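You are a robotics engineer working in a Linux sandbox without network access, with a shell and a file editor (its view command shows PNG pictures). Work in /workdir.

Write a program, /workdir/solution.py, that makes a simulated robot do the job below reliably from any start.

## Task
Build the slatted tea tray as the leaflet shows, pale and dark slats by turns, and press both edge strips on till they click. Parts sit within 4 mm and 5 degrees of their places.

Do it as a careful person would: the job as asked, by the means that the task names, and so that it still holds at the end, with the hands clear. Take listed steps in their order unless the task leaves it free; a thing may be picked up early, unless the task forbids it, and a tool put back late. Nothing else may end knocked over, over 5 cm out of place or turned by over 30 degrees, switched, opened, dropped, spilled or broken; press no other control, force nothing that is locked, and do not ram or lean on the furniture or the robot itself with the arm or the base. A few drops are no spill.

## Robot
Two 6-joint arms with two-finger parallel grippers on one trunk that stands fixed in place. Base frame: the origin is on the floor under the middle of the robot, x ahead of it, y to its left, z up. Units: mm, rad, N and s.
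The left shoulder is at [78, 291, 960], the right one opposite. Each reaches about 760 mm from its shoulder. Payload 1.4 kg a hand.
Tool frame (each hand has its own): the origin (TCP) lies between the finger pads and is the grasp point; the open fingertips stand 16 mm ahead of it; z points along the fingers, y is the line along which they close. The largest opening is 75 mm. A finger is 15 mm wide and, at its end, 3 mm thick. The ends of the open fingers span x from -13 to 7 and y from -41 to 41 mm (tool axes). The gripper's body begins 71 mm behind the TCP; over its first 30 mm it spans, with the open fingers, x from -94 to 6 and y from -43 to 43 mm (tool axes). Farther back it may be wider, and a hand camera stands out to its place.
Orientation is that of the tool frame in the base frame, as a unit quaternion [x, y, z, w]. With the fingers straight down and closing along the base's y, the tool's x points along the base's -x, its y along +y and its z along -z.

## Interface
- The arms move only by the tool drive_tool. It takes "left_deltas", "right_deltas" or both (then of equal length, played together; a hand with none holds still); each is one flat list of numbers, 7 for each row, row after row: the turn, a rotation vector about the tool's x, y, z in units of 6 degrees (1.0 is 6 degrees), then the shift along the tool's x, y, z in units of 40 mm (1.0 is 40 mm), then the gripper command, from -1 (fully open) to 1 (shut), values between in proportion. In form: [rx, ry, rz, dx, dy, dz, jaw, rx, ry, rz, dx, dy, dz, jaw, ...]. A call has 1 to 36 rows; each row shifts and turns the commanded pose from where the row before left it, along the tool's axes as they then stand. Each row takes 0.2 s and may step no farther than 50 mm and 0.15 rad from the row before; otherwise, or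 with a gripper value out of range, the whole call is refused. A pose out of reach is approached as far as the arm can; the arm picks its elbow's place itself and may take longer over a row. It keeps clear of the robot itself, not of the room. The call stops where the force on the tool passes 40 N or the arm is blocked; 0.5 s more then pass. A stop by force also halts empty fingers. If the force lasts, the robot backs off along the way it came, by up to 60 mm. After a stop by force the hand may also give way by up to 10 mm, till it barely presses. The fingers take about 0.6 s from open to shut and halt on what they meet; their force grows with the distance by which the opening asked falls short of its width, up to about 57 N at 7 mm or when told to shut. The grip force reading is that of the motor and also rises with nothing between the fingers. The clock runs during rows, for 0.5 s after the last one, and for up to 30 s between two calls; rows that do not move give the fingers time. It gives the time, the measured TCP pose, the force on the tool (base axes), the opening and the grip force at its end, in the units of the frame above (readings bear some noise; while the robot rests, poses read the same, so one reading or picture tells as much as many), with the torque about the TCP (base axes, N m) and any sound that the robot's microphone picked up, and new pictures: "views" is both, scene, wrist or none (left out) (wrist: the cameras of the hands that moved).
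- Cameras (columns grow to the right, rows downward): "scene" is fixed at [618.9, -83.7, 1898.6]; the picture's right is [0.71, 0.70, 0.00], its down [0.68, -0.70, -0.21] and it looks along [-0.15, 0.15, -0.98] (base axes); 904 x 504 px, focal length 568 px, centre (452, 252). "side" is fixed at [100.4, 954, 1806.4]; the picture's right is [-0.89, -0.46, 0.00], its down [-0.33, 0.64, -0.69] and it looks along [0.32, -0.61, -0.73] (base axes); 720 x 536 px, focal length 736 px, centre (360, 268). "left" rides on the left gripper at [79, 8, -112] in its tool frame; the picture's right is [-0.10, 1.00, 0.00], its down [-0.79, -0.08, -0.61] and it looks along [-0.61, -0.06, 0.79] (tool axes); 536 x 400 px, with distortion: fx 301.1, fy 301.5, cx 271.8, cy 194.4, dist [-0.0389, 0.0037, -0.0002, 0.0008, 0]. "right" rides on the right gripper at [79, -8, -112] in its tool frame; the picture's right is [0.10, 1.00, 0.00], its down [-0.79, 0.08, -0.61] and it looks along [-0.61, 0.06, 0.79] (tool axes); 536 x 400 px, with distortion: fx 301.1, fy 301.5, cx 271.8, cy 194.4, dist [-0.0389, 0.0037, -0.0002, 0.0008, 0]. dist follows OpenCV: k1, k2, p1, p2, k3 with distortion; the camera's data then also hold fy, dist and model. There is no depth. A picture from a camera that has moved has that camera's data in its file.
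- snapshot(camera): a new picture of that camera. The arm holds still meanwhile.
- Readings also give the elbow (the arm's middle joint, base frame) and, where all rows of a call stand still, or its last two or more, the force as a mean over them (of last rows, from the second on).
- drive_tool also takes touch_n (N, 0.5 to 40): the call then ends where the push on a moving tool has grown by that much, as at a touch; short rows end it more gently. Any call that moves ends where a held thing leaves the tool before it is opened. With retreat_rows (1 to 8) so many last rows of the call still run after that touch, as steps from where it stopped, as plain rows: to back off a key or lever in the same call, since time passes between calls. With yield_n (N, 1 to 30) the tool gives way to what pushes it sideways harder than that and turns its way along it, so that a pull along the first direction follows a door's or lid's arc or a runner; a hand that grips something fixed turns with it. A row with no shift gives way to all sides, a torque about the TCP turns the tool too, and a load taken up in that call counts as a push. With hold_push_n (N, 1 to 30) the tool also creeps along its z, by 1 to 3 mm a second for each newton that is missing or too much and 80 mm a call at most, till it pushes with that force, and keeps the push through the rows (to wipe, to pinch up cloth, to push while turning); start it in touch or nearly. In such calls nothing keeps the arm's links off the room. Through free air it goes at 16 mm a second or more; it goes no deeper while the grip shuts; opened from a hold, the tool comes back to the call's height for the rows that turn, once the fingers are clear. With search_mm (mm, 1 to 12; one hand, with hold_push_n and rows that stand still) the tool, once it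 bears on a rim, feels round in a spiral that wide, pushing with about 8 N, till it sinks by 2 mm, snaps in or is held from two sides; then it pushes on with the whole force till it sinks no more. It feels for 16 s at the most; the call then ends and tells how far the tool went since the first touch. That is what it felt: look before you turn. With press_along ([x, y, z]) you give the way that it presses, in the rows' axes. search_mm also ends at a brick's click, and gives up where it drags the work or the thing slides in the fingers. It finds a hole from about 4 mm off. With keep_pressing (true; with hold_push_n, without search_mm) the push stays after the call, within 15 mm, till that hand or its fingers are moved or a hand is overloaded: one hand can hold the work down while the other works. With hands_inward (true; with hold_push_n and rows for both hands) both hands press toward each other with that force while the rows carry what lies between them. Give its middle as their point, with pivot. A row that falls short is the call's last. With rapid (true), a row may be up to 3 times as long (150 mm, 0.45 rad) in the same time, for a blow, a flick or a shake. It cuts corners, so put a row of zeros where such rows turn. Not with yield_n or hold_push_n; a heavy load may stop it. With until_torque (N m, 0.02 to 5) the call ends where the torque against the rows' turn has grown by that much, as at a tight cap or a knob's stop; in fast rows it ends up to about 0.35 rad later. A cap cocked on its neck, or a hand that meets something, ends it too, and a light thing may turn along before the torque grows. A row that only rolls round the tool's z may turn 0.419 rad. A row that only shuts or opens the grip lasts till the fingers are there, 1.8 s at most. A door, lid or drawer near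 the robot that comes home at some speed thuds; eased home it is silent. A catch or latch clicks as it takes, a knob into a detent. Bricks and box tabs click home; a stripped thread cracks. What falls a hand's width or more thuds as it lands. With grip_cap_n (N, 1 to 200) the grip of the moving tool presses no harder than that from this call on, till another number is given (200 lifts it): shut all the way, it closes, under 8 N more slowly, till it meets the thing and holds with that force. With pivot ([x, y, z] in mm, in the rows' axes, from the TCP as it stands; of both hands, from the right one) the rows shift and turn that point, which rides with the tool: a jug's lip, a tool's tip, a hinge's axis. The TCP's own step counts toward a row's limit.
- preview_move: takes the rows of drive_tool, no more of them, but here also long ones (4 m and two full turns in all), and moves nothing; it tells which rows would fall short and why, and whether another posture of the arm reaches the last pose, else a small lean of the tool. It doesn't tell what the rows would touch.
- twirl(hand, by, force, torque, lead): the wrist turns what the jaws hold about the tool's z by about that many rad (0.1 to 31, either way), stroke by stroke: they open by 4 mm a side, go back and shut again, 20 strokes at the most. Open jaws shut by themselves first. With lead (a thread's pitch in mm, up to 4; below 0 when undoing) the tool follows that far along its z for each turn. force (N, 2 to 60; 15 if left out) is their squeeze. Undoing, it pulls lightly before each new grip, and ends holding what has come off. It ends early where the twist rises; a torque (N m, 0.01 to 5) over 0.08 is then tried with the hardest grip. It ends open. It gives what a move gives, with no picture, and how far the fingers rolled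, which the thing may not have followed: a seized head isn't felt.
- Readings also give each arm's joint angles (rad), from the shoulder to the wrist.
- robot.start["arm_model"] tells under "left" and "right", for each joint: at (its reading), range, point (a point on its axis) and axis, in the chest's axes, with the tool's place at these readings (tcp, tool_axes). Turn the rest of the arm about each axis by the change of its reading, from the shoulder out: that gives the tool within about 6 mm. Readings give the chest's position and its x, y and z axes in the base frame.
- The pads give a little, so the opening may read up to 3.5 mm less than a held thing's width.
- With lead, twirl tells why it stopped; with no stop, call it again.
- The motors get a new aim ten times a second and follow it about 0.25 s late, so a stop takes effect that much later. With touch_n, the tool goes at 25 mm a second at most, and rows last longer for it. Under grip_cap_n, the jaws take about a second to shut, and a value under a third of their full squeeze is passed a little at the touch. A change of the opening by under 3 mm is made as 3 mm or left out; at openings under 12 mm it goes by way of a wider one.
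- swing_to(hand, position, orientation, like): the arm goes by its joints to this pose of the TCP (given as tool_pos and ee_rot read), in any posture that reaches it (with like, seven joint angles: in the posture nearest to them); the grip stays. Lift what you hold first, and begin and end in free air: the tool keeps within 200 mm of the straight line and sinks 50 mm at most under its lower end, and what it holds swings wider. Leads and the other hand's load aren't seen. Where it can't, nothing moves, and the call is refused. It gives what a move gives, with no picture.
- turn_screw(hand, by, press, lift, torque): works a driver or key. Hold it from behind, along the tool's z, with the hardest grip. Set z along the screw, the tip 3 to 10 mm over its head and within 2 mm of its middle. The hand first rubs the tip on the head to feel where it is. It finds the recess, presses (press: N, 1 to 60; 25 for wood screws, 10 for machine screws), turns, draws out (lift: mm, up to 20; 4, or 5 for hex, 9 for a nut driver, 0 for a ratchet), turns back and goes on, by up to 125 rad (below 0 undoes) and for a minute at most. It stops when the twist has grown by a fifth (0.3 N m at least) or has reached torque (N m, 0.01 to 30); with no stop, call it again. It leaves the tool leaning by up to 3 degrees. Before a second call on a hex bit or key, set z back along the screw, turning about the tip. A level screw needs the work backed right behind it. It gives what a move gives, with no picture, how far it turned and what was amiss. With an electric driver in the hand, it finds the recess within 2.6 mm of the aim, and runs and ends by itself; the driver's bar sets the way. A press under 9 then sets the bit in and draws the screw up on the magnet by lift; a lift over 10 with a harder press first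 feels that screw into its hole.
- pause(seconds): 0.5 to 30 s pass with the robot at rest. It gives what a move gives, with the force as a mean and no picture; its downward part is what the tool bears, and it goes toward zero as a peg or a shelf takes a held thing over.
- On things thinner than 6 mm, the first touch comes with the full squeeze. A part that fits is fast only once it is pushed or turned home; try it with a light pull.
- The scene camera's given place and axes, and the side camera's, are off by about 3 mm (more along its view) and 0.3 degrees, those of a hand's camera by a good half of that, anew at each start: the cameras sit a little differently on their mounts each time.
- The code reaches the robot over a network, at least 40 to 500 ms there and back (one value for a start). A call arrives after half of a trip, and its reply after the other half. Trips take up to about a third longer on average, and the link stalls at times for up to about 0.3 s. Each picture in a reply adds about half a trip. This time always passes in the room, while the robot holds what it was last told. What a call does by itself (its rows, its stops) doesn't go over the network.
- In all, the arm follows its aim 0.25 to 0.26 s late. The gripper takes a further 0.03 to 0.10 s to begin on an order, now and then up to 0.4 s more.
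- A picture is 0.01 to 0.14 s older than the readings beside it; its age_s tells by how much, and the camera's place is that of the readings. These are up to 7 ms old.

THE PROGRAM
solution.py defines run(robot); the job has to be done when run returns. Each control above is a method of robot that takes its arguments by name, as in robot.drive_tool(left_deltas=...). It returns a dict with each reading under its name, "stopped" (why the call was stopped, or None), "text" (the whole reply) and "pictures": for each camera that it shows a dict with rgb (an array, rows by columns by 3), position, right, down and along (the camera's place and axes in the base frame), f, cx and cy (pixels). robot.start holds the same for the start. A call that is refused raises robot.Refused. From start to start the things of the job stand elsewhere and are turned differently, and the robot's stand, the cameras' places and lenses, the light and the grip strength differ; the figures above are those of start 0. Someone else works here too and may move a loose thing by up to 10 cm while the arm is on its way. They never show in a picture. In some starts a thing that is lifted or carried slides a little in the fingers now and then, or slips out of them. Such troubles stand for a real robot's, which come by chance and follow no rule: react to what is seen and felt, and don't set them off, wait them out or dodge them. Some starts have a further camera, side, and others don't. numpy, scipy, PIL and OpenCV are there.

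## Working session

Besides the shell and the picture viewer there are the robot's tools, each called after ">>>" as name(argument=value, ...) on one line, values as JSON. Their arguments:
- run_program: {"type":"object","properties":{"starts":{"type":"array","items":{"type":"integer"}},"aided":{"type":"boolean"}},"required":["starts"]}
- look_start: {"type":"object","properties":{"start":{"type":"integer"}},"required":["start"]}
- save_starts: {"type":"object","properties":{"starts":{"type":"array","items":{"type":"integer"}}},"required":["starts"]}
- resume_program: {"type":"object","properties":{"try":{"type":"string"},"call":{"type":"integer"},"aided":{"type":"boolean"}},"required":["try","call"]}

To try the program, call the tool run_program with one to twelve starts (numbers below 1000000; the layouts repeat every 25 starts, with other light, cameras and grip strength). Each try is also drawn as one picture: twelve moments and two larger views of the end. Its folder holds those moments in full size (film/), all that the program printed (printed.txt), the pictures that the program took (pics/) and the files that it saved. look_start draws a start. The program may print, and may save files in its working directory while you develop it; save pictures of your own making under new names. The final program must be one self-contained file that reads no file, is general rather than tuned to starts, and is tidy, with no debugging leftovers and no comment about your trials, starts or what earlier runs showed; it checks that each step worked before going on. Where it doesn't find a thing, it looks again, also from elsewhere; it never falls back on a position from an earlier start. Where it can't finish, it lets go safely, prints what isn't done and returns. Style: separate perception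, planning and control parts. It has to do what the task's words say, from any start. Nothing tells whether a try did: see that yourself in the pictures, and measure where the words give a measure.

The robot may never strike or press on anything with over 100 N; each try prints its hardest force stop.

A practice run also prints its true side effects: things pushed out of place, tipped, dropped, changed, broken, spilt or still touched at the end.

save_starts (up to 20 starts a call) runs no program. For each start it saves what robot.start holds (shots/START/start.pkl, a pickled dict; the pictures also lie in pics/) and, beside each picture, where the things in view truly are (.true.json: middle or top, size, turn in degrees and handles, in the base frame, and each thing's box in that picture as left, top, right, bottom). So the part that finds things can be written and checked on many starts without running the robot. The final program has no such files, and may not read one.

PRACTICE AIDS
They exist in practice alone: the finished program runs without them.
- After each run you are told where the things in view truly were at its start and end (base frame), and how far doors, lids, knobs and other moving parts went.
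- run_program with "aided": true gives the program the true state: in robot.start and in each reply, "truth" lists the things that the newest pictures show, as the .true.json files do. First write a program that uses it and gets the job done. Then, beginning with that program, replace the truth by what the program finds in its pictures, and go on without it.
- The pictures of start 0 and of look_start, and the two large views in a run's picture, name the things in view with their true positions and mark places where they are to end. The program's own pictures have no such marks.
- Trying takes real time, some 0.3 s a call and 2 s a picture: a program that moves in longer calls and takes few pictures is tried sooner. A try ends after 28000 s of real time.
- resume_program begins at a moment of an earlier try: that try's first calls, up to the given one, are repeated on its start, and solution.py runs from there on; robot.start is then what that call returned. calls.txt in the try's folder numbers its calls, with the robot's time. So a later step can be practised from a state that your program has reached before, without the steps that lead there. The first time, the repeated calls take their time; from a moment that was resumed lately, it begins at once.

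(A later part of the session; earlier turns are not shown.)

>>> run_program(starts=[97,101,103,104,105,106,113,115,116,118,119,121])

```text
start 97: the program ran to its end; ended at 1274 s after 708 calls; force stops 0; side effects: none; picture: runs/042_start97/film.png
truly, at the start (base frame, mm): tea tray frame middle [572.0, 61.0, 775.0], turned -90.0 degrees; drip pan middle [462.0, 394.0, 751.0], turned 5.0 degrees; notched bearer middle [521.0, 287.0, 750.0], turned -1.0 degrees; notched bearer middle [529.0, 242.0, 750.0], turned 2.0 degrees; pale slat middle [333.0, -220.0, 746.0], turned -97.0 degrees; dark slat middle [554.0, -219.0, 746.0], turned -88.0 degrees; pale slat middle [397.0, -255.0, 746.0], turned -84.0 degrees; dark slat middle [645.0, -155.0, 746.0], turned 140.0 degrees; pale slat middle [454.0, -230.0, 746.0], turned -93.0 degrees; dark slat middle [795.0, -273.0, 746.0], turned 83.0 degrees; pale slat middle [500.0, -255.0, 746.0], turned 87.0 degrees; edge strip middle [337.0, 33.0, 746.0], turned -94.0 degrees; edge strip middle [421.0, 17.0, 746.0], turned -101.0 degrees
truly, at the end (base frame, mm): tea tray frame middle [427.0, 52.0, 775.0], turned -90.0 degrees; drip pan middle [428.0, 52.0, 763.0], turned -90.0 degrees; notched bearer middle [387.0, 51.0, 786.0], turned -90.0 degrees; notched bearer middle [467.0, 52.0, 786.0], turned -90.0 degrees; pale slat middle [426.0, 14.0, 794.0], turned -179.0 degrees; dark slat middle [427.0, -23.0, 794.0], turned 0.0 degrees; pale slat middle [427.0, -60.0, 794.0], turned 0.0 degrees; dark slat middle [426.0, 51.0, 794.0], turned -179.0 degrees; pale slat middle [426.0, 162.0, 794.0], turned -179.0 degrees; dark slat middle [425.0, 125.0, 794.0], turned 1.0 degrees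; pale slat middle [426.0, 88.0, 794.0], turned 0.0 degrees; edge strip middle [351.0, 51.0, 807.0], turned -90.0 degrees; edge strip middle [503.0, 52.0, 807.0], turned -90.0 degrees; short upright middle [457.0, 530.0, 790.0], turned -90.0 degrees; short upright middle [457.0, 590.0, 790.0], turned -90.0 degrees; short upright middle [457.0, 650.0, 790.0], turned -90.0 degrees
The tray is built.

start 101: the program ran to its end; ended at 1318 s after 733 calls; force stops 0; side effects: none; picture: runs/042_start101/film.png
truly, at the start (base frame, mm): tea tray frame middle [568.0, 3.0, 775.0], turned -93.0 degrees; drip pan middle [516.0, 352.0, 751.0], turned 2.0 degrees; notched bearer middle [523.0, 226.0, 750.0], turned -4.0 degrees; notched bearer middle [499.0, 182.0, 750.0], turned -1.0 degrees; pale slat middle [346.0, -309.0, 746.0], turned 74.0 degrees; dark slat middle [572.0, -237.0, 746.0], turned -87.0 degrees; pale slat middle [407.0, -288.0, 746.0], turned -89.0 degrees; dark slat middle [645.0, -276.0, 746.0], turned -91.0 degrees; pale slat middle [455.0, -342.0, 746.0], turned 84.0 degrees; dark slat middle [763.0, -256.0, 746.0], turned 98.0 degrees; pale slat middle [512.0, -244.0, 746.0], turned -98.0 degrees; edge strip middle [353.0, -8.0, 746.0], turned -95.0 degrees; edge strip middle [417.0, -2.0, 746.0], turned -89.0 degrees; short upright middle [457.0, 480.0, 790.0], turned -90.0 degrees; short upright middle [457.0, 540.0, 790.0], turned -90.0 degrees; short upright middle [457.0, 600.0, 790.0], turned -90.0 degrees
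truly, at the end (base frame, mm): tea tray frame middle [429.0, -3.0, 775.0], turned -90.0 degrees; drip pan middle [430.0, -3.0, 763.0], turned -90.0 degrees; notched bearer middle [390.0, -3.0, 786.0], turned -90.0 degrees; notched bearer middle [470.0, -4.0, 786.0], turned -90.0 degrees; pale slat middle [428.0, -114.0, 794.0], turned 0.0 degrees; dark slat middle [428.0, -77.0, 794.0], turned 180.0 degrees; pale slat middle [431.0, 34.0, 794.0], turned -1.0 degrees; dark slat middle [428.0, -3.0, 794.0], turned -1.0 degrees; pale slat middle [428.0, -40.0, 794.0], turned 0.0 degrees; dark slat middle [429.0, 70.0, 794.0], turned 180.0 degrees; pale slat middle [430.0, 108.0, 794.0], turned 180.0 degrees; edge strip middle [505.0, -4.0, 807.0], turned -90.0 degrees; edge strip middle [353.0, -3.0, 807.0], turned -90.0 degrees; short upright middle [457.0, 540.0, 790.0], turned -90.0 degrees; short upright middle [457.0, 480.0, 790.0], turned -90.0 degrees; short upright middle [457.0, 600.0, 790.0], turned -90.0 degrees
Setback: left arm: the drip pan slipped out
Setback: the edge strip does not go in
The tray is built.

start 103: the program ran to its end; ended at 1249 s after 753 calls; force stops 0; side effects: none; picture: runs/042_start103/film.png
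truly, at the start (base frame, mm): tea tray frame middle [585.0, 88.0, 775.0], turned -83.0 degrees; drip pan middle [473.0, 448.0, 751.0], turned 5.0 degrees; notched bearer middle [528.0, 334.0, 750.0], turned 1.0 degrees; notched bearer middle [515.0, 292.0, 750.0], turned 1.0 degrees; pale slat middle [346.0, -136.0, 746.0], turned -87.0 degrees; dark slat middle [550.0, -176.0, 746.0], turned -92.0 degrees; pale slat middle [394.0, -209.0, 746.0], turned -87.0 degrees; dark slat middle [600.0, -166.0, 746.0], turned -89.0 degrees; pale slat middle [456.0, -182.0, 746.0], turned -93.0 degrees; dark slat middle [732.0, -159.0, 746.0], turned 70.0 degrees; pale slat middle [507.0, -180.0, 746.0], turned -91.0 degrees; edge strip middle [334.0, 115.0, 746.0], turned -89.0 degrees; edge strip middle [434.0, 106.0, 746.0], turned -94.0 degrees
truly, at the end (base frame, mm): tea tray frame middle [424.0, 89.0, 775.0], turned -90.0 degrees; drip pan middle [426.0, 88.0, 763.0], turned -90.0 degrees; notched bearer middle [384.0, 88.0, 786.0], turned -90.0 degrees; notched bearer middle [464.0, 88.0, 786.0], turned -90.0 degrees; pale slat middle [422.0, -22.0, 794.0], turned 180.0 degrees; dark slat middle [423.0, 14.0, 794.0], turned 180.0 degrees; pale slat middle [423.0, 51.0, 794.0], turned 180.0 degrees; dark slat middle [423.0, 88.0, 794.0], turned -180.0 degrees; pale slat middle [425.0, 126.0, 794.0], turned 180.0 degrees; dark slat middle [423.0, 162.0, 794.0], turned 0.0 degrees; pale slat middle [424.0, 199.0, 794.0], turned -180.0 degrees; edge strip middle [500.0, 88.0, 807.0], turned -90.0 degrees; edge strip middle [348.0, 89.0, 807.0], turned -90.0 degrees; short upright middle [457.0, 580.0, 790.0], turned -90.0 degrees; short upright middle [457.0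, 640.0, 790.0], turned -90.0 degrees; short upright middle [457.0, 700.0, 790.0], turned -90.0 degrees
Setback: left arm: the edge strip slipped out
Setback: the bearer does not go in
The tray is built.

start 104: the program ran to its end; ended at 989 s after 652 calls; force stops 0; side effects: none; picture: runs/042_start104/film.png
truly, at the start (base frame, mm): tea tray frame middle [573.0, 137.0, 775.0], turned 75.0 degrees; drip pan middle [490.0, 491.0, 751.0], turned 2.0 degrees; notched bearer middle [565.0, 376.0, 750.0], turned 0.0 degrees; notched bearer middle [524.0, 341.0, 750.0], turned 2.0 degrees; pale slat middle [358.0, -173.0, 746.0], turned -90.0 degrees; dark slat middle [556.0, -122.0, 746.0], turned -92.0 degrees; pale slat middle [401.0, -132.0, 746.0], turned -88.0 degrees; dark slat middle [633.0, -118.0, 746.0], turned -85.0 degrees; pale slat middle [459.0, -158.0, 746.0], turned -87.0 degrees; dark slat middle [774.0, -153.0, 746.0], turned 32.0 degrees; pale slat middle [506.0, -126.0, 746.0], turned -89.0 degrees; edge strip middle [344.0, 104.0, 746.0], turned -94.0 degrees; edge strip middle [405.0, 157.0, 746.0], turned -89.0 degrees
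truly, at the end (base frame, mm): tea tray frame middle [435.0, 119.0, 775.0], turned 90.0 degrees; drip pan middle [436.0, 119.0, 763.0], turned -90.0 degrees; notched bearer middle [395.0, 119.0, 786.0], turned -90.0 degrees; notched bearer middle [475.0, 120.0, 786.0], turned -90.0 degrees; pale slat middle [436.0, 82.0, 794.0], turned 1.0 degrees; dark slat middle [435.0, 46.0, 794.0], turned -179.0 degrees; pale slat middle [434.0, 8.0, 794.0], turned -180.0 degrees; dark slat middle [435.0, 119.0, 794.0], turned -179.0 degrees; pale slat middle [435.0, 156.0, 794.0], turned 0.0 degrees; dark slat middle [434.0, 193.0, 794.0], turned 0.0 degrees; pale slat middle [434.0, 230.0, 794.0], turned -179.0 degrees; edge strip middle [511.0, 120.0, 807.0], turned -90.0 degrees; edge strip middle [359.0, 119.0, 807.0], turned -90.0 degrees; short upright middle [457.0, 630.0, 790.0], turned -90.0 degrees; short upright middle [457.0, 690.0, 790.0], turned -90.0 degrees; short upright middle [457.0, 750.0, 790.0], turned -90.0 degrees
The tray is built.

start 105: the program ran to its end; ended at 1311 s after 763 calls; force stops 0; side effects: none; picture: runs/042_start105/film.png
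truly, at the start (base frame, mm): tea tray frame middle [578.0, 133.0, 775.0], turned -91.0 degrees; drip pan middle [495.0, 497.0, 751.0], turned -4.0 degrees; notched bearer middle [541.0, 377.0, 750.0], turned 3.0 degrees; notched bearer middle [493.0, 337.0, 750.0], turned -1.0 degrees; pale slat middle [352.0, -155.0, 746.0], turned -94.0 degrees; dark slat middle [555.0, -150.0, 746.0], turned -92.0 degrees; pale slat middle [408.0, -135.0, 746.0], turned -94.0 degrees; dark slat middle [604.0, -156.0, 746.0], turned -89.0 degrees; pale slat middle [452.0, -137.0, 746.0], turned -91.0 degrees; dark slat middle [768.0, -133.0, 746.0], turned 100.0 degrees; pale slat middle [507.0, -143.0, 746.0], turned -86.0 degrees; edge strip middle [343.0, 157.0, 746.0], turned -90.0 degrees; edge strip middle [423.0, 156.0, 746.0], turned -90.0 degrees
truly, at the end (base frame, mm): tea tray frame middle [432.0, 129.0, 775.0], turned -89.0 degrees; drip pan middle [434.0, 129.0, 763.0], turned -89.0 degrees; notched bearer middle [473.0, 130.0, 786.0], turned -89.0 degrees; notched bearer middle [392.0, 128.0, 786.0], turned -89.0 degrees; pale slat middle [432.0, 91.0, 794.0], turned 1.0 degrees; dark slat middle [433.0, 55.0, 794.0], turned -179.0 degrees; pale slat middle [433.0, 18.0, 794.0], turned -179.0 degrees; dark slat middle [431.0, 129.0, 794.0], turned -179.0 degrees; pale slat middle [431.0, 165.0, 794.0], turned 1.0 degrees; dark slat middle [430.0, 203.0, 794.0], turned -179.0 degrees; pale slat middle [430.0, 239.0, 794.0], turned -179.0 degrees; edge strip middle [508.0, 130.0, 807.0], turned -89.0 degrees; edge strip middle [356.0, 128.0, 807.0], turned -89.0 degrees; short upright middle [457.0, 630.0, 790.0], turned -90.0 degrees; short upright middle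 [457.0, 690.0, 790.0], turned -90.0 degrees; short upright middle [457.0, 750.0, 790.0], turned -90.0 degrees
Setback: the drip pan has shifted in the fingers
Setback: the bearer has shifted in the fingers
The tray is built.

start 106: the program ran to its end; ended at 953 s after 633 calls; force stops 0; side effects: none; picture: runs/042_start106/film.png
truly, at the start (base frame, mm): tea tray frame middle [581.0, 38.0, 775.0], turned -92.0 degrees; drip pan middle [461.0, 378.0, 751.0], turned 0.0 degrees; notched bearer middle [472.0, 275.0, 750.0], turned -4.0 degrees; notched bearer middle [520.0, 220.0, 750.0], turned 0.0 degrees; pale slat middle [333.0, -234.0, 746.0], turned -87.0 degrees; dark slat middle [557.0, -234.0, 746.0], turned -90.0 degrees; pale slat middle [412.0, -209.0, 746.0], turned -86.0 degrees; dark slat middle [623.0, -245.0, 746.0], turned -86.0 degrees; pale slat middle [457.0, -234.0, 746.0], turned -90.0 degrees; dark slat middle [765.0, -230.0, 746.0], turned 128.0 degrees; pale slat middle [503.0, -233.0, 746.0], turned -90.0 degrees; edge strip middle [333.0, 40.0, 746.0], turned -89.0 degrees; edge strip middle [420.0, 40.0, 746.0], turned -88.0 degrees; short upright middle [457.0, 530.0, 790.0], turned -90.0 degrees; short upright middle [457.0, 590.0, 790.0], turned -90.0 degrees; short upright middle [457.0, 650.0, 790.0], turned -90.0 degrees
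truly, at the end (base frame, mm): tea tray frame middle [422.0, 29.0, 775.0], turned -90.0 degrees; drip pan middle [424.0, 29.0, 763.0], turned -90.0 degrees; notched bearer middle [462.0, 29.0, 786.0], turned -90.0 degrees; notched bearer middle [383.0, 28.0, 786.0], turned -90.0 degrees; pale slat middle [421.0, 65.0, 794.0], turned -180.0 degrees; dark slat middle [422.0, -45.0, 794.0], turned 0.0 degrees; pale slat middle [421.0, -82.0, 794.0], turned -180.0 degrees; dark slat middle [421.0, 29.0, 794.0], turned 0.0 degrees; pale slat middle [421.0, -8.0, 794.0], turned -180.0 degrees; dark slat middle [421.0, 103.0, 794.0], turned -180.0 degrees; pale slat middle [421.0, 139.0, 794.0], turned -180.0 degrees; edge strip middle [498.0, 29.0, 807.0], turned -90.0 degrees; edge strip middle [346.0, 29.0, 807.0], turned -90.0 degrees; short upright middle [457.0, 530.0, 790.0], turned -90.0 degrees; short upright middle [457.0, 590.0, 790.0], turned -90.0 degrees; short upright middle [457.0, 650.0, 790.0], turned -90.0 degrees
The tray is built.

start 113: the program ran to its end; ended at 1075 s after 556 calls; force stops 0; side effects: none; picture: runs/042_start113/film.png
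truly, at the start (base frame, mm): tea tray frame middle [564.0, -10.0, 775.0], turned -99.0 degrees; drip pan middle [575.0, 352.0, 751.0], turned 6.0 degrees; notched bearer middle [531.0, 233.0, 750.0], turned -6.0 degrees; notched bearer middle [515.0, 185.0, 750.0], turned 0.0 degrees; pale slat middle [345.0, -289.0, 746.0], turned -86.0 degrees; dark slat middle [560.0, -288.0, 746.0], turned -92.0 degrees; pale slat middle [416.0, -266.0, 746.0], turned -89.0 degrees; dark slat middle [606.0, -287.0, 746.0], turned -90.0 degrees; pale slat middle [459.0, -289.0, 746.0], turned -90.0 degrees; dark slat middle [752.0, -313.0, 746.0], turned -121.0 degrees; pale slat middle [508.0, -279.0, 746.0], turned -85.0 degrees; edge strip middle [353.0, -17.0, 746.0], turned -89.0 degrees; edge strip middle [408.0, -19.0, 746.0], turned -91.0 degrees
truly, at the end (base frame, mm): tea tray frame middle [431.0, -4.0, 775.0], turned -90.0 degrees; drip pan middle [433.0, -3.0, 763.0], turned -90.0 degrees; notched bearer middle [391.0, -4.0, 786.0], turned -90.0 degrees; notched bearer middle [471.0, -3.0, 786.0], turned -90.0 degrees; pale slat middle [429.0, -115.0, 794.0], turned 0.0 degrees; dark slat middle [430.0, -77.0, 794.0], turned 0.0 degrees; pale slat middle [430.0, 107.0, 794.0], turned -180.0 degrees; dark slat middle [430.0, -3.0, 794.0], turned 0.0 degrees; pale slat middle [430.0, -41.0, 794.0], turned 0.0 degrees; dark slat middle [430.0, 70.0, 794.0], turned 180.0 degrees; pale slat middle [430.0, 33.0, 794.0], turned 0.0 degrees; edge strip middle [355.0, -3.0, 807.0], turned -90.0 degrees; edge strip middle [507.0, -4.0, 807.0], turned -90.0 degrees; short upright middle [457.0, 540.0, 790.0], turned -90.0 degrees; short upright middle [457.0, 480.0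, 790.0], turned -90.0 degrees; short upright middle [457.0, 600.0, 790.0], turned -90.0 degrees
The tray is built.

start 115: the program ran to its end; ended at 824 s after 556 calls; force stops 0; side effects: none; picture: runs/042_start115/film.png
truly, at the start (base frame, mm): tea tray frame middle [543.0, 47.0, 775.0], turned -90.0 degrees; drip pan middle [495.0, 392.0, 751.0], turned 5.0 degrees; notched bearer middle [552.0, 271.0, 750.0], turned -2.0 degrees; notched bearer middle [470.0, 227.0, 750.0], turned 0.0 degrees; pale slat middle [335.0, -194.0, 746.0], turned 68.0 degrees; dark slat middle [557.0, -207.0, 746.0], turned -89.0 degrees; pale slat middle [404.0, -244.0, 746.0], turned -90.0 degrees; dark slat middle [606.0, -213.0, 746.0], turned -86.0 degrees; pale slat middle [451.0, -275.0, 746.0], turned -88.0 degrees; dark slat middle [721.0, -233.0, 746.0], turned -170.0 degrees; pale slat middle [507.0, -230.0, 746.0], turned -91.0 degrees; edge strip middle [345.0, 49.0, 746.0], turned -91.0 degrees; edge strip middle [411.0, 45.0, 746.0], turned -90.0 degrees
truly, at the end (base frame, mm): tea tray frame middle [437.0, 43.0, 775.0], turned -90.0 degrees; drip pan middle [438.0, 44.0, 763.0], turned -89.0 degrees; notched bearer middle [477.0, 44.0, 786.0], turned -90.0 degrees; notched bearer middle [397.0, 43.0, 786.0], turned -90.0 degrees; pale slat middle [437.0, -67.0, 794.0], turned 0.0 degrees; dark slat middle [436.0, -30.0, 794.0], turned 1.0 degrees; pale slat middle [436.0, 7.0, 794.0], turned 1.0 degrees; dark slat middle [436.0, 44.0, 794.0], turned 1.0 degrees; pale slat middle [435.0, 81.0, 794.0], turned 0.0 degrees; dark slat middle [435.0, 118.0, 794.0], turned -180.0 degrees; pale slat middle [435.0, 155.0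, 794.0], turned -180.0 degrees; edge strip middle [361.0, 43.0, 807.0], turned -89.0 degrees; edge strip middle [513.0, 44.0, 807.0], turned -90.0 degrees; short upright middle [457.0, 530.0, 790.0], turned -90.0 degrees; short upright middle [457.0, 590.0, 790.0], turned -90.0 degrees; short upright middle [457.0, 650.0, 790.0], turned -90.0 degrees
The tray is built.

start 116: the program ran to its end; ended at 996 s after 633 calls; force stops 0; side effects: none; picture: runs/042_start116/film.png
truly, at the start (base frame, mm): tea tray frame middle [554.0, 51.0, 775.0], turned -90.0 degrees; drip pan middle [489.0, 390.0, 751.0], turned 7.0 degrees; notched bearer middle [475.0, 268.0, 750.0], turned 2.0 degrees; notched bearer middle [515.0, 235.0, 750.0], turned 0.0 degrees; pale slat middle [340.0, -177.0, 746.0], turned -109.0 degrees; dark slat middle [557.0, -234.0, 746.0], turned -90.0 degrees; pale slat middle [407.0, -276.0, 746.0], turned -90.0 degrees; dark slat middle [665.0, -177.0, 746.0], turned 142.0 degrees; pale slat middle [453.0, -191.0, 746.0], turned -90.0 degrees; dark slat middle [720.0, -312.0, 746.0], turned 44.0 degrees; pale slat middle [498.0, -213.0, 746.0], turned -94.0 degrees; edge strip middle [335.0, 78.0, 746.0], turned -91.0 degrees; edge strip middle [388.0, 61.0, 746.0], turned -87.0 degrees
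truly, at the end (base frame, mm): tea tray frame middle [428.0, 51.0, 775.0], turned -89.0 degrees; drip pan middle [429.0, 52.0, 763.0], turned -89.0 degrees; notched bearer middle [468.0, 51.0, 786.0], turned -89.0 degrees; notched bearer middle [389.0, 50.0, 786.0], turned -89.0 degrees; pale slat middle [427.0, 14.0, 794.0], turned -180.0 degrees; dark slat middle [429.0, -23.0, 794.0], turned 0.0 degrees; pale slat middle [428.0, -60.0, 794.0], turned 0.0 degrees; dark slat middle [427.0, 51.0, 794.0], turned -180.0 degrees; pale slat middle [427.0, 162.0, 794.0], turned -180.0 degrees; dark slat middle [428.0, 124.0, 794.0], turned 1.0 degrees; pale slat middle [427.0, 88.0, 794.0], turned -179.0 degrees; edge strip middle [504.0, 52.0, 807.0], turned -89.0 degrees; edge strip middle [352.0, 50.0, 807.0], turned -90.0 degrees; short upright middle [457.0, 530.0, 790.0], turned -90.0 degrees; short upright middle [457.0, 590.0, 790.0], turned -90.0 degrees; short upright middle [457.0, 650.0, 790.0], turned -90.0 degrees
Setback: the dark slat is not where it was
The tray is built.

start 118: the program ran to its end; ended at 1506 s after 911 calls; force stops 0; side effects: none; picture: runs/042_start118/film.png
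truly, at the start (base frame, mm): tea tray frame middle [543.0, 148.0, 775.0], turned -91.0 degrees; drip pan middle [454.0, 504.0, 751.0], turned 0.0 degrees; notched bearer middle [520.0, 399.0, 750.0], turned 1.0 degrees; notched bearer middle [555.0, 341.0, 750.0], turned -8.0 degrees; pale slat middle [337.0, -125.0, 746.0], turned -63.0 degrees; dark slat middle [550.0, -165.0, 746.0], turned -89.0 degrees; pale slat middle [407.0, -138.0, 746.0], turned -89.0 degrees; dark slat middle [609.0, -134.0, 746.0], turned -94.0 degrees; pale slat middle [453.0, -147.0, 746.0], turned -87.0 degrees; dark slat middle [686.0, -50.0, 746.0], turned -75.0 degrees; pale slat middle [497.0, -142.0, 746.0], turned -88.0 degrees; edge strip middle [343.0, 117.0, 746.0], turned -95.0 degrees; edge strip middle [411.0, 145.0, 746.0], turned -90.0 degrees
truly, at the end (base frame, mm): tea tray frame middle [430.0, 124.0, 775.0], turned -91.0 degrees; drip pan middle [432.0, 125.0, 763.0], turned -91.0 degrees; notched bearer middle [471.0, 124.0, 786.0], turned -91.0 degrees; notched bearer middle [390.0, 125.0, 786.0], turned -91.0 degrees; pale slat middle [428.0, 14.0, 794.0], turned -1.0 degrees; dark slat middle [429.0, 50.0, 794.0], turned 180.0 degrees; pale slat middle [429.0, 87.0, 794.0], turned 179.0 degrees; dark slat middle [430.0, 125.0, 794.0], turned 179.0 degrees; pale slat middle [431.0, 162.0, 794.0], turned -1.0 degrees; dark slat middle [430.0, 198.0, 794.0], turned -1.0 degrees; pale slat middle [431.0, 235.0, 794.0], turned 179.0 degrees; edge strip middle [354.0, 125.0, 807.0], turned -91.0 degrees; edge strip middle [506.0, 123.0, 807.0], turned -91.0 degrees; short upright middle [457.0, 630.0, 790.0], turned -90.0 degrees; short upright middle [457.0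, 690.0, 790.0], turned -90.0 degrees; short upright middle [457.0, 750.0, 790.0], turned -90.0 degrees
Setback: the bearer has shifted in the fingers
Setback: the bearer has shifted in the fingers
Setback: the bearer has shifted in the fingers
Setback: the bearer has shifted in the fingers
Setback: the bearer has shifted in the fingers
Setback: the bearer has shifted in the fingers
The tray is built.

start 119: the program ran to its end; ended at 1020 s after 653 calls; force stops 0; side effects: none; picture: runs/042_start119/film.png
truly, at the start (base frame, mm): tea tray frame middle [586.0, 83.0, 775.0], turned -98.0 degrees; drip pan middle [498.0, 433.0, 751.0], turned 5.0 degrees; notched bearer middle [491.0, 325.0, 750.0], turned 0.0 degrees; notched bearer middle [507.0, 286.0, 750.0], turned -3.0 degrees; pale slat middle [345.0, -226.0, 746.0], turned 77.0 degrees; dark slat middle [556.0, -230.0, 746.0], turned -84.0 degrees; pale slat middle [407.0, -211.0, 746.0], turned -91.0 degrees; dark slat middle [639.0, -218.0, 746.0], turned -82.0 degrees; pale slat middle [450.0, -203.0, 746.0], turned -89.0 degrees; dark slat middle [752.0, -222.0, 746.0], turned -164.0 degrees; pale slat middle [507.0, -180.0, 746.0], turned -91.0 degrees; edge strip middle [349.0, 86.0, 746.0], turned -97.0 degrees; edge strip middle [431.0, 104.0, 746.0], turned 89.0 degrees
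truly, at the end (base frame, mm): tea tray frame middle [418.0, 78.0, 775.0], turned -90.0 degrees; drip pan middle [417.0, 78.0, 763.0], turned -91.0 degrees; notched bearer middle [378.0, 78.0, 786.0], turned -90.0 degrees; notched bearer middle [458.0, 77.0, 786.0], turned -90.0 degrees; pale slat middle [418.0, 40.0, 794.0], turned -1.0 degrees; dark slat middle [418.0, 4.0, 794.0], turned 0.0 degrees; pale slat middle [417.0, -33.0, 794.0], turned 179.0 degrees; dark slat middle [417.0, 78.0, 794.0], turned 0.0 degrees; pale slat middle [419.0, 115.0, 794.0], turned 180.0 degrees; dark slat middle [418.0, 151.0, 794.0], turned 179.0 degrees; pale slat middle [418.0, 189.0, 794.0], turned -180.0 degrees; edge strip middle [494.0, 77.0, 807.0], turned -90.0 degrees; edge strip middle [342.0, 78.0, 807.0], turned 90.0 degrees; short upright middle [457.0, 580.0, 790.0], turned -90.0 degrees; short upright middle [457.0, 640.0, 790.0], turned -90.0 degrees; short upright middle [457.0, 700.0, 790.0], turned -90.0 degrees
Setback: left arm: the edge strip slipped out
The tray is built.

start 121: the program ran to its end; ended at 1043 s after 619 calls; force stops 0; side effects: none; picture: runs/042_start121/film.png
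truly, at the start (base frame, mm): tea tray frame middle [551.0, 47.0, 775.0], turned -85.0 degrees; drip pan middle [493.0, 392.0, 751.0], turned -5.0 degrees; notched bearer middle [509.0, 268.0, 750.0], turned -2.0 degrees; notched bearer middle [515.0, 235.0, 750.0], turned 0.0 degrees; pale slat middle [335.0, -219.0, 746.0], turned -67.0 degrees; dark slat middle [566.0, -228.0, 746.0], turned -76.0 degrees; pale slat middle [406.0, -232.0, 746.0], turned -88.0 degrees; dark slat middle [650.0, -249.0, 746.0], turned 97.0 degrees; pale slat middle [457.0, -280.0, 746.0], turned -87.0 degrees; dark slat middle [764.0, -219.0, 746.0], turned 98.0 degrees; pale slat middle [505.0, -260.0, 746.0], turned -94.0 degrees; edge strip middle [340.0, 57.0, 746.0], turned -90.0 degrees; edge strip middle [403.0, 62.0, 746.0], turned -90.0 degrees
truly, at the end (base frame, mm): tea tray frame middle [415.0, 40.0, 775.0], turned -89.0 degrees; drip pan middle [414.0, 41.0, 763.0], turned -89.0 degrees; notched bearer middle [455.0, 40.0, 786.0], turned -89.0 degrees; notched bearer middle [375.0, 39.0, 786.0], turned -89.0 degrees; pale slat middle [413.0, 150.0, 794.0], turned 1.0 degrees; dark slat middle [417.0, -35.0, 794.0], turned 1.0 degrees; pale slat middle [417.0, -71.0, 794.0], turned 1.0 degrees; dark slat middle [414.0, 39.0, 794.0], turned -179.0 degrees; pale slat middle [415.0, 76.0, 794.0], turned 1.0 degrees; dark slat middle [414.0, 113.0, 794.0], turned -179.0 degrees; pale slat middle [416.0, 3.0, 794.0], turned -179.0 degrees; edge strip middle [339.0, 39.0, 807.0], turned -89.0 degrees; edge strip middle [491.0, 41.0, 807.0], turned -89.0 degrees; short upright middle [457.0, 530.0, 790.0], turned -90.0 degrees; short upright middle [457.0, 590.0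, 790.0], turned -90.0 degrees; short upright middle [457.0, 650.0, 790.0], turned -90.0 degrees
The tray is built.
```

```bash
cd /workdir && cp solution.py /tmp/solution_042.py && cp -r src /tmp/src_042 && ls runs/042_start118 && cat runs/042_start118/printed.txt | head -20 && sed -n 245,272p solution.py
```

```text
calls.txt
film
film.png
pics
printed.txt
solution.py
Setback: the bearer has shifted in the fingers
Setback: the bearer has shifted in the fingers
Setback: the bearer has shifted in the fingers
Setback: the bearer has shifted in the fingers
Setback: the bearer has shifted in the fingers
Setback: the bearer has shifted in the fingers
The tray is built.
    places: tuple = ()

    @property
    def size(self):
        return self.shape.high - self.shape.low

    @property
    def material(self):
        return self.shape.solids[0].material


def slat_kind(name, material, notches):
    places = tuple(flat_pose(notch * NOTCH_PITCH, 0, POCKET_Z + NOTCH_Z, 90 * DEG) for notch in notches)
    return Kind(name, slat_shape(material), len(places), 24, 20, bearing=69.5, places=places)


FRAME = Kind("frame", frame_shape(), 1)
PAN = Kind("drip pan", pan_shape(), 1, 10, 24, tips_z=3, most_pitch=35 * DEG, bearing=134, entry_z=WALL_Z - 19.5,
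           leeway=19, places=(flat_pose(0, 0, FLOOR_Z),))
BEARER = Kind("bearer", bearer_shape(), 2, 12, 56, bearing=143, end_room=2.0, leeway=7,
              places=tuple(flat_pose(0, side * POCKET_Y, POCKET_Z) for side in SIDES))
PALE_SLAT = slat_kind("pale slat", PALE, (-3, -1, 1, 3))
DARK_SLAT = slat_kind("dark slat", DARK, (-2, 0, 2))
STRIP = Kind("edge strip", strip_shape(), 2, 30, 60, bearing=PEG_X, entry_z=PEG_Z, end_room=0, rest_z=1.2, leeway=4,
             places=tuple(flat_pose(0, side * PEG_Y, WALL_Z) for side in SIDES))
KINDS = (FRAME, PAN, STRIP, BEARER, PALE_SLAT, DARK_SLAT)
LEAFLET_ORDER = (PAN, BEARER, PALE_SLAT, DARK_SLAT, STRIP)
```

View /workdir/runs/042_start118/film.png

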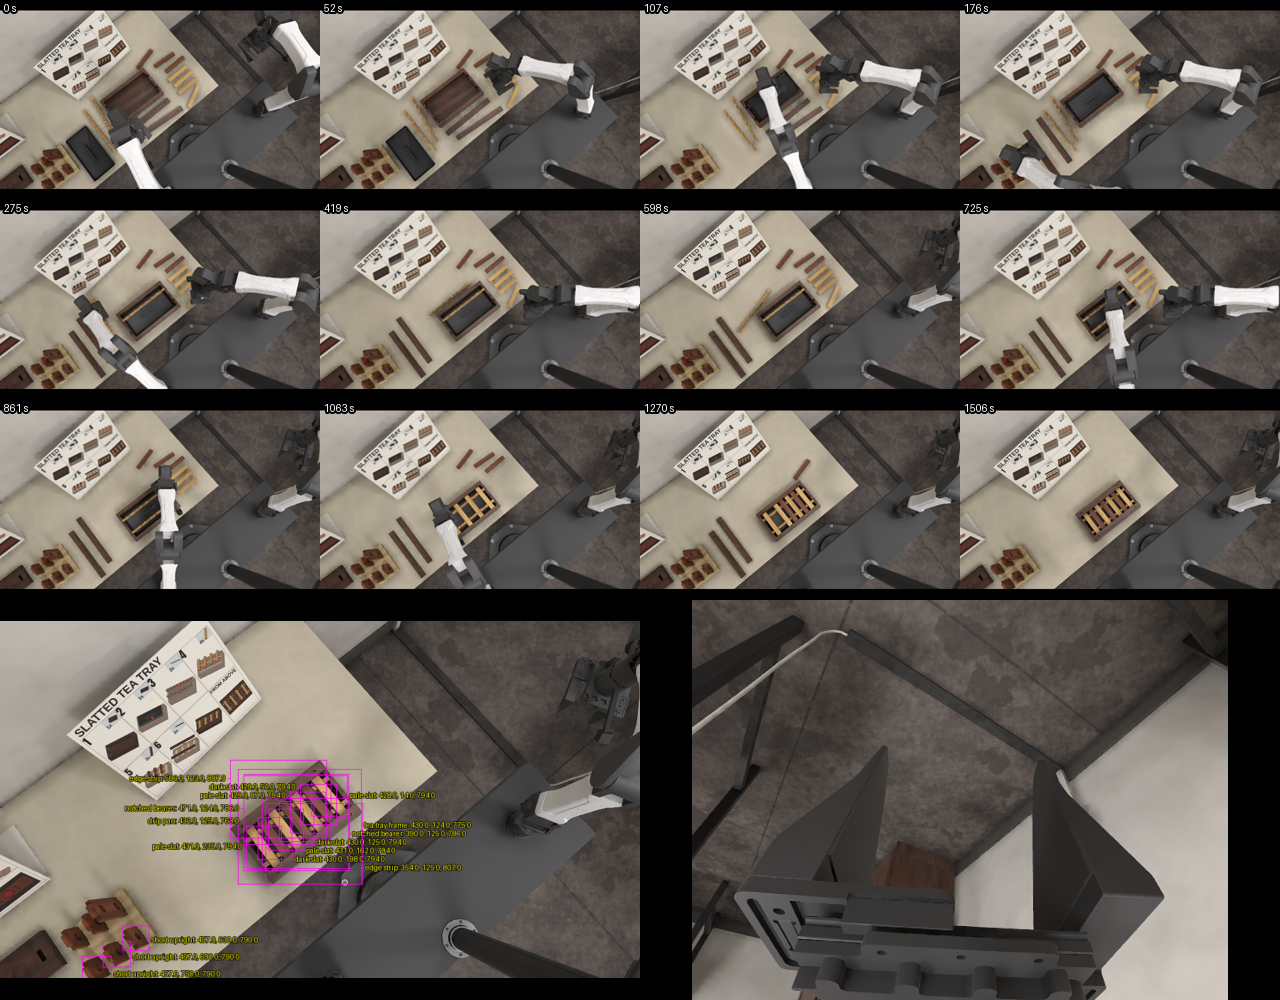

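```bash
cd /workdir && cmp solution.py /tmp/solution_042.py && echo same && wc -l solution.py src/* && cat runs/042_start118/printed.txt | head -50 && grep -n "shifted" -r src
```

```text
same
  2308 solution.py
   162 src/a_head.py
   157 src/b_models.py
   317 src/c_fit.py
   134 src/d_survey.py
   139 src/e_kinematics.py
   299 src/f_world.py
   426 src/g_plan.py
   203 src/h_control.py
   471 src/i_job.py
  4616 total
Setback: the bearer has shifted in the fingers
Setback: the bearer has shifted in the fingers
Setback: the bearer has shifted in the fingers
Setback: the bearer has shifted in the fingers
Setback: the bearer has shifted in the fingers
Setback: the bearer has shifted in the fingers
The tray is built.
src/f_world.py:83:        return shifted(tool, (where - tool @ self.load.node.local)[:3, 3] * (1, 1, 0))
src/a_head.py:62:def shifted(matrix, shift):
src/e_kinematics.py:73:            if self.solve(shifted(tool, shift * outward))[1] >= least:
src/e_kinematics.py:74:                return shifted(tool, shift * outward)
src/b_models.py:80:    end_room: float = 2.4       # how far it may be shifted lengthwise to let one end in first
src/g_plan.py:89:        room = min(room, grasp.hand.room(shifted(tool, rise * UP))) if rise and room >= least_room else room
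src/g_plan.py:393:            clear = min(clearance(world, shifted(tool, share * reach * way), 0, [part]) for share in (0, 0.5))
src/h_control.py:107:        return shifted(tool, max(0, floor - transform(tool, self.hand.outline())[:, 2].min()) * UP)
src/h_control.py:174:        self.drive([shifted(self.command, max(0, self.lag - 4) * UP)])
src/h_control.py:189:        self._swing(self._reachable(shifted(self.hand.reading, 120 * UP), 30))
src/i_job.py:120:            return shifted(part.pose @ stance.grasp.tool, rise * UP)
src/i_job.py:144:        arm.slide(shifted(tool, -6 * UP), pace=6)
src/i_job.py:160:        arm.slide(shifted(tool, 8 * UP))
src/i_job.py:164:        arm.settle(shifted(tool, 8 * UP), 1.5, 0.7 * DEG, upright=4)
src/i_job.py:166:        arm.slide(shifted(tool, -2.5 * UP), pace=5)
src/i_job.py:193:        rest = shifted(fitting.pose, part.kind.rest_z * UP)
src/i_job.py:221:            raise Mishap(f"the {part.kind.name} has shifted in the fingers")
src/i_job.py:268:                arm.slide(shifted(fitting.tool(start), 9 * UP), pace=8)
src/i_job.py:290:        arm.slide(shifted(frame.pose @ pull.grip, 22 * UP), pace=10)
src/i_job.py:291:        arm.settle(shifted(frame.pose @ pull.grip, 22 * UP), 2.0, 1.5 * DEG, tries=2)
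src/i_job.py:316:            return shifted(push.tool, (part.pose - planned)[:3, 3] + rise * UP)
src/i_job.py:329:        arm.slide(shifted(tool(-depth), push.shift), pace=6)
src/i_job.py:331:        arm.slide(shifted(hand.pose, -6 * unit(push.shift) + 25 * UP))
src/i_job.py:346:        arm.slide(shifted(tool, 8 * UP))
src/i_job.py:347:        arm.settle(shifted(tool, 8 * UP), 2.0, 1.5 * DEG)
src/i_job.py:350:        arm.slide(shifted(tool, 18 * way), pace=4)
src/i_job.py:353:            arm.slide(shifted(tool, depth * way - 2 * drift), pace=4)
src/i_job.py:358:        arm.slide(shifted(tool, 18 * UP), pace=10)
```

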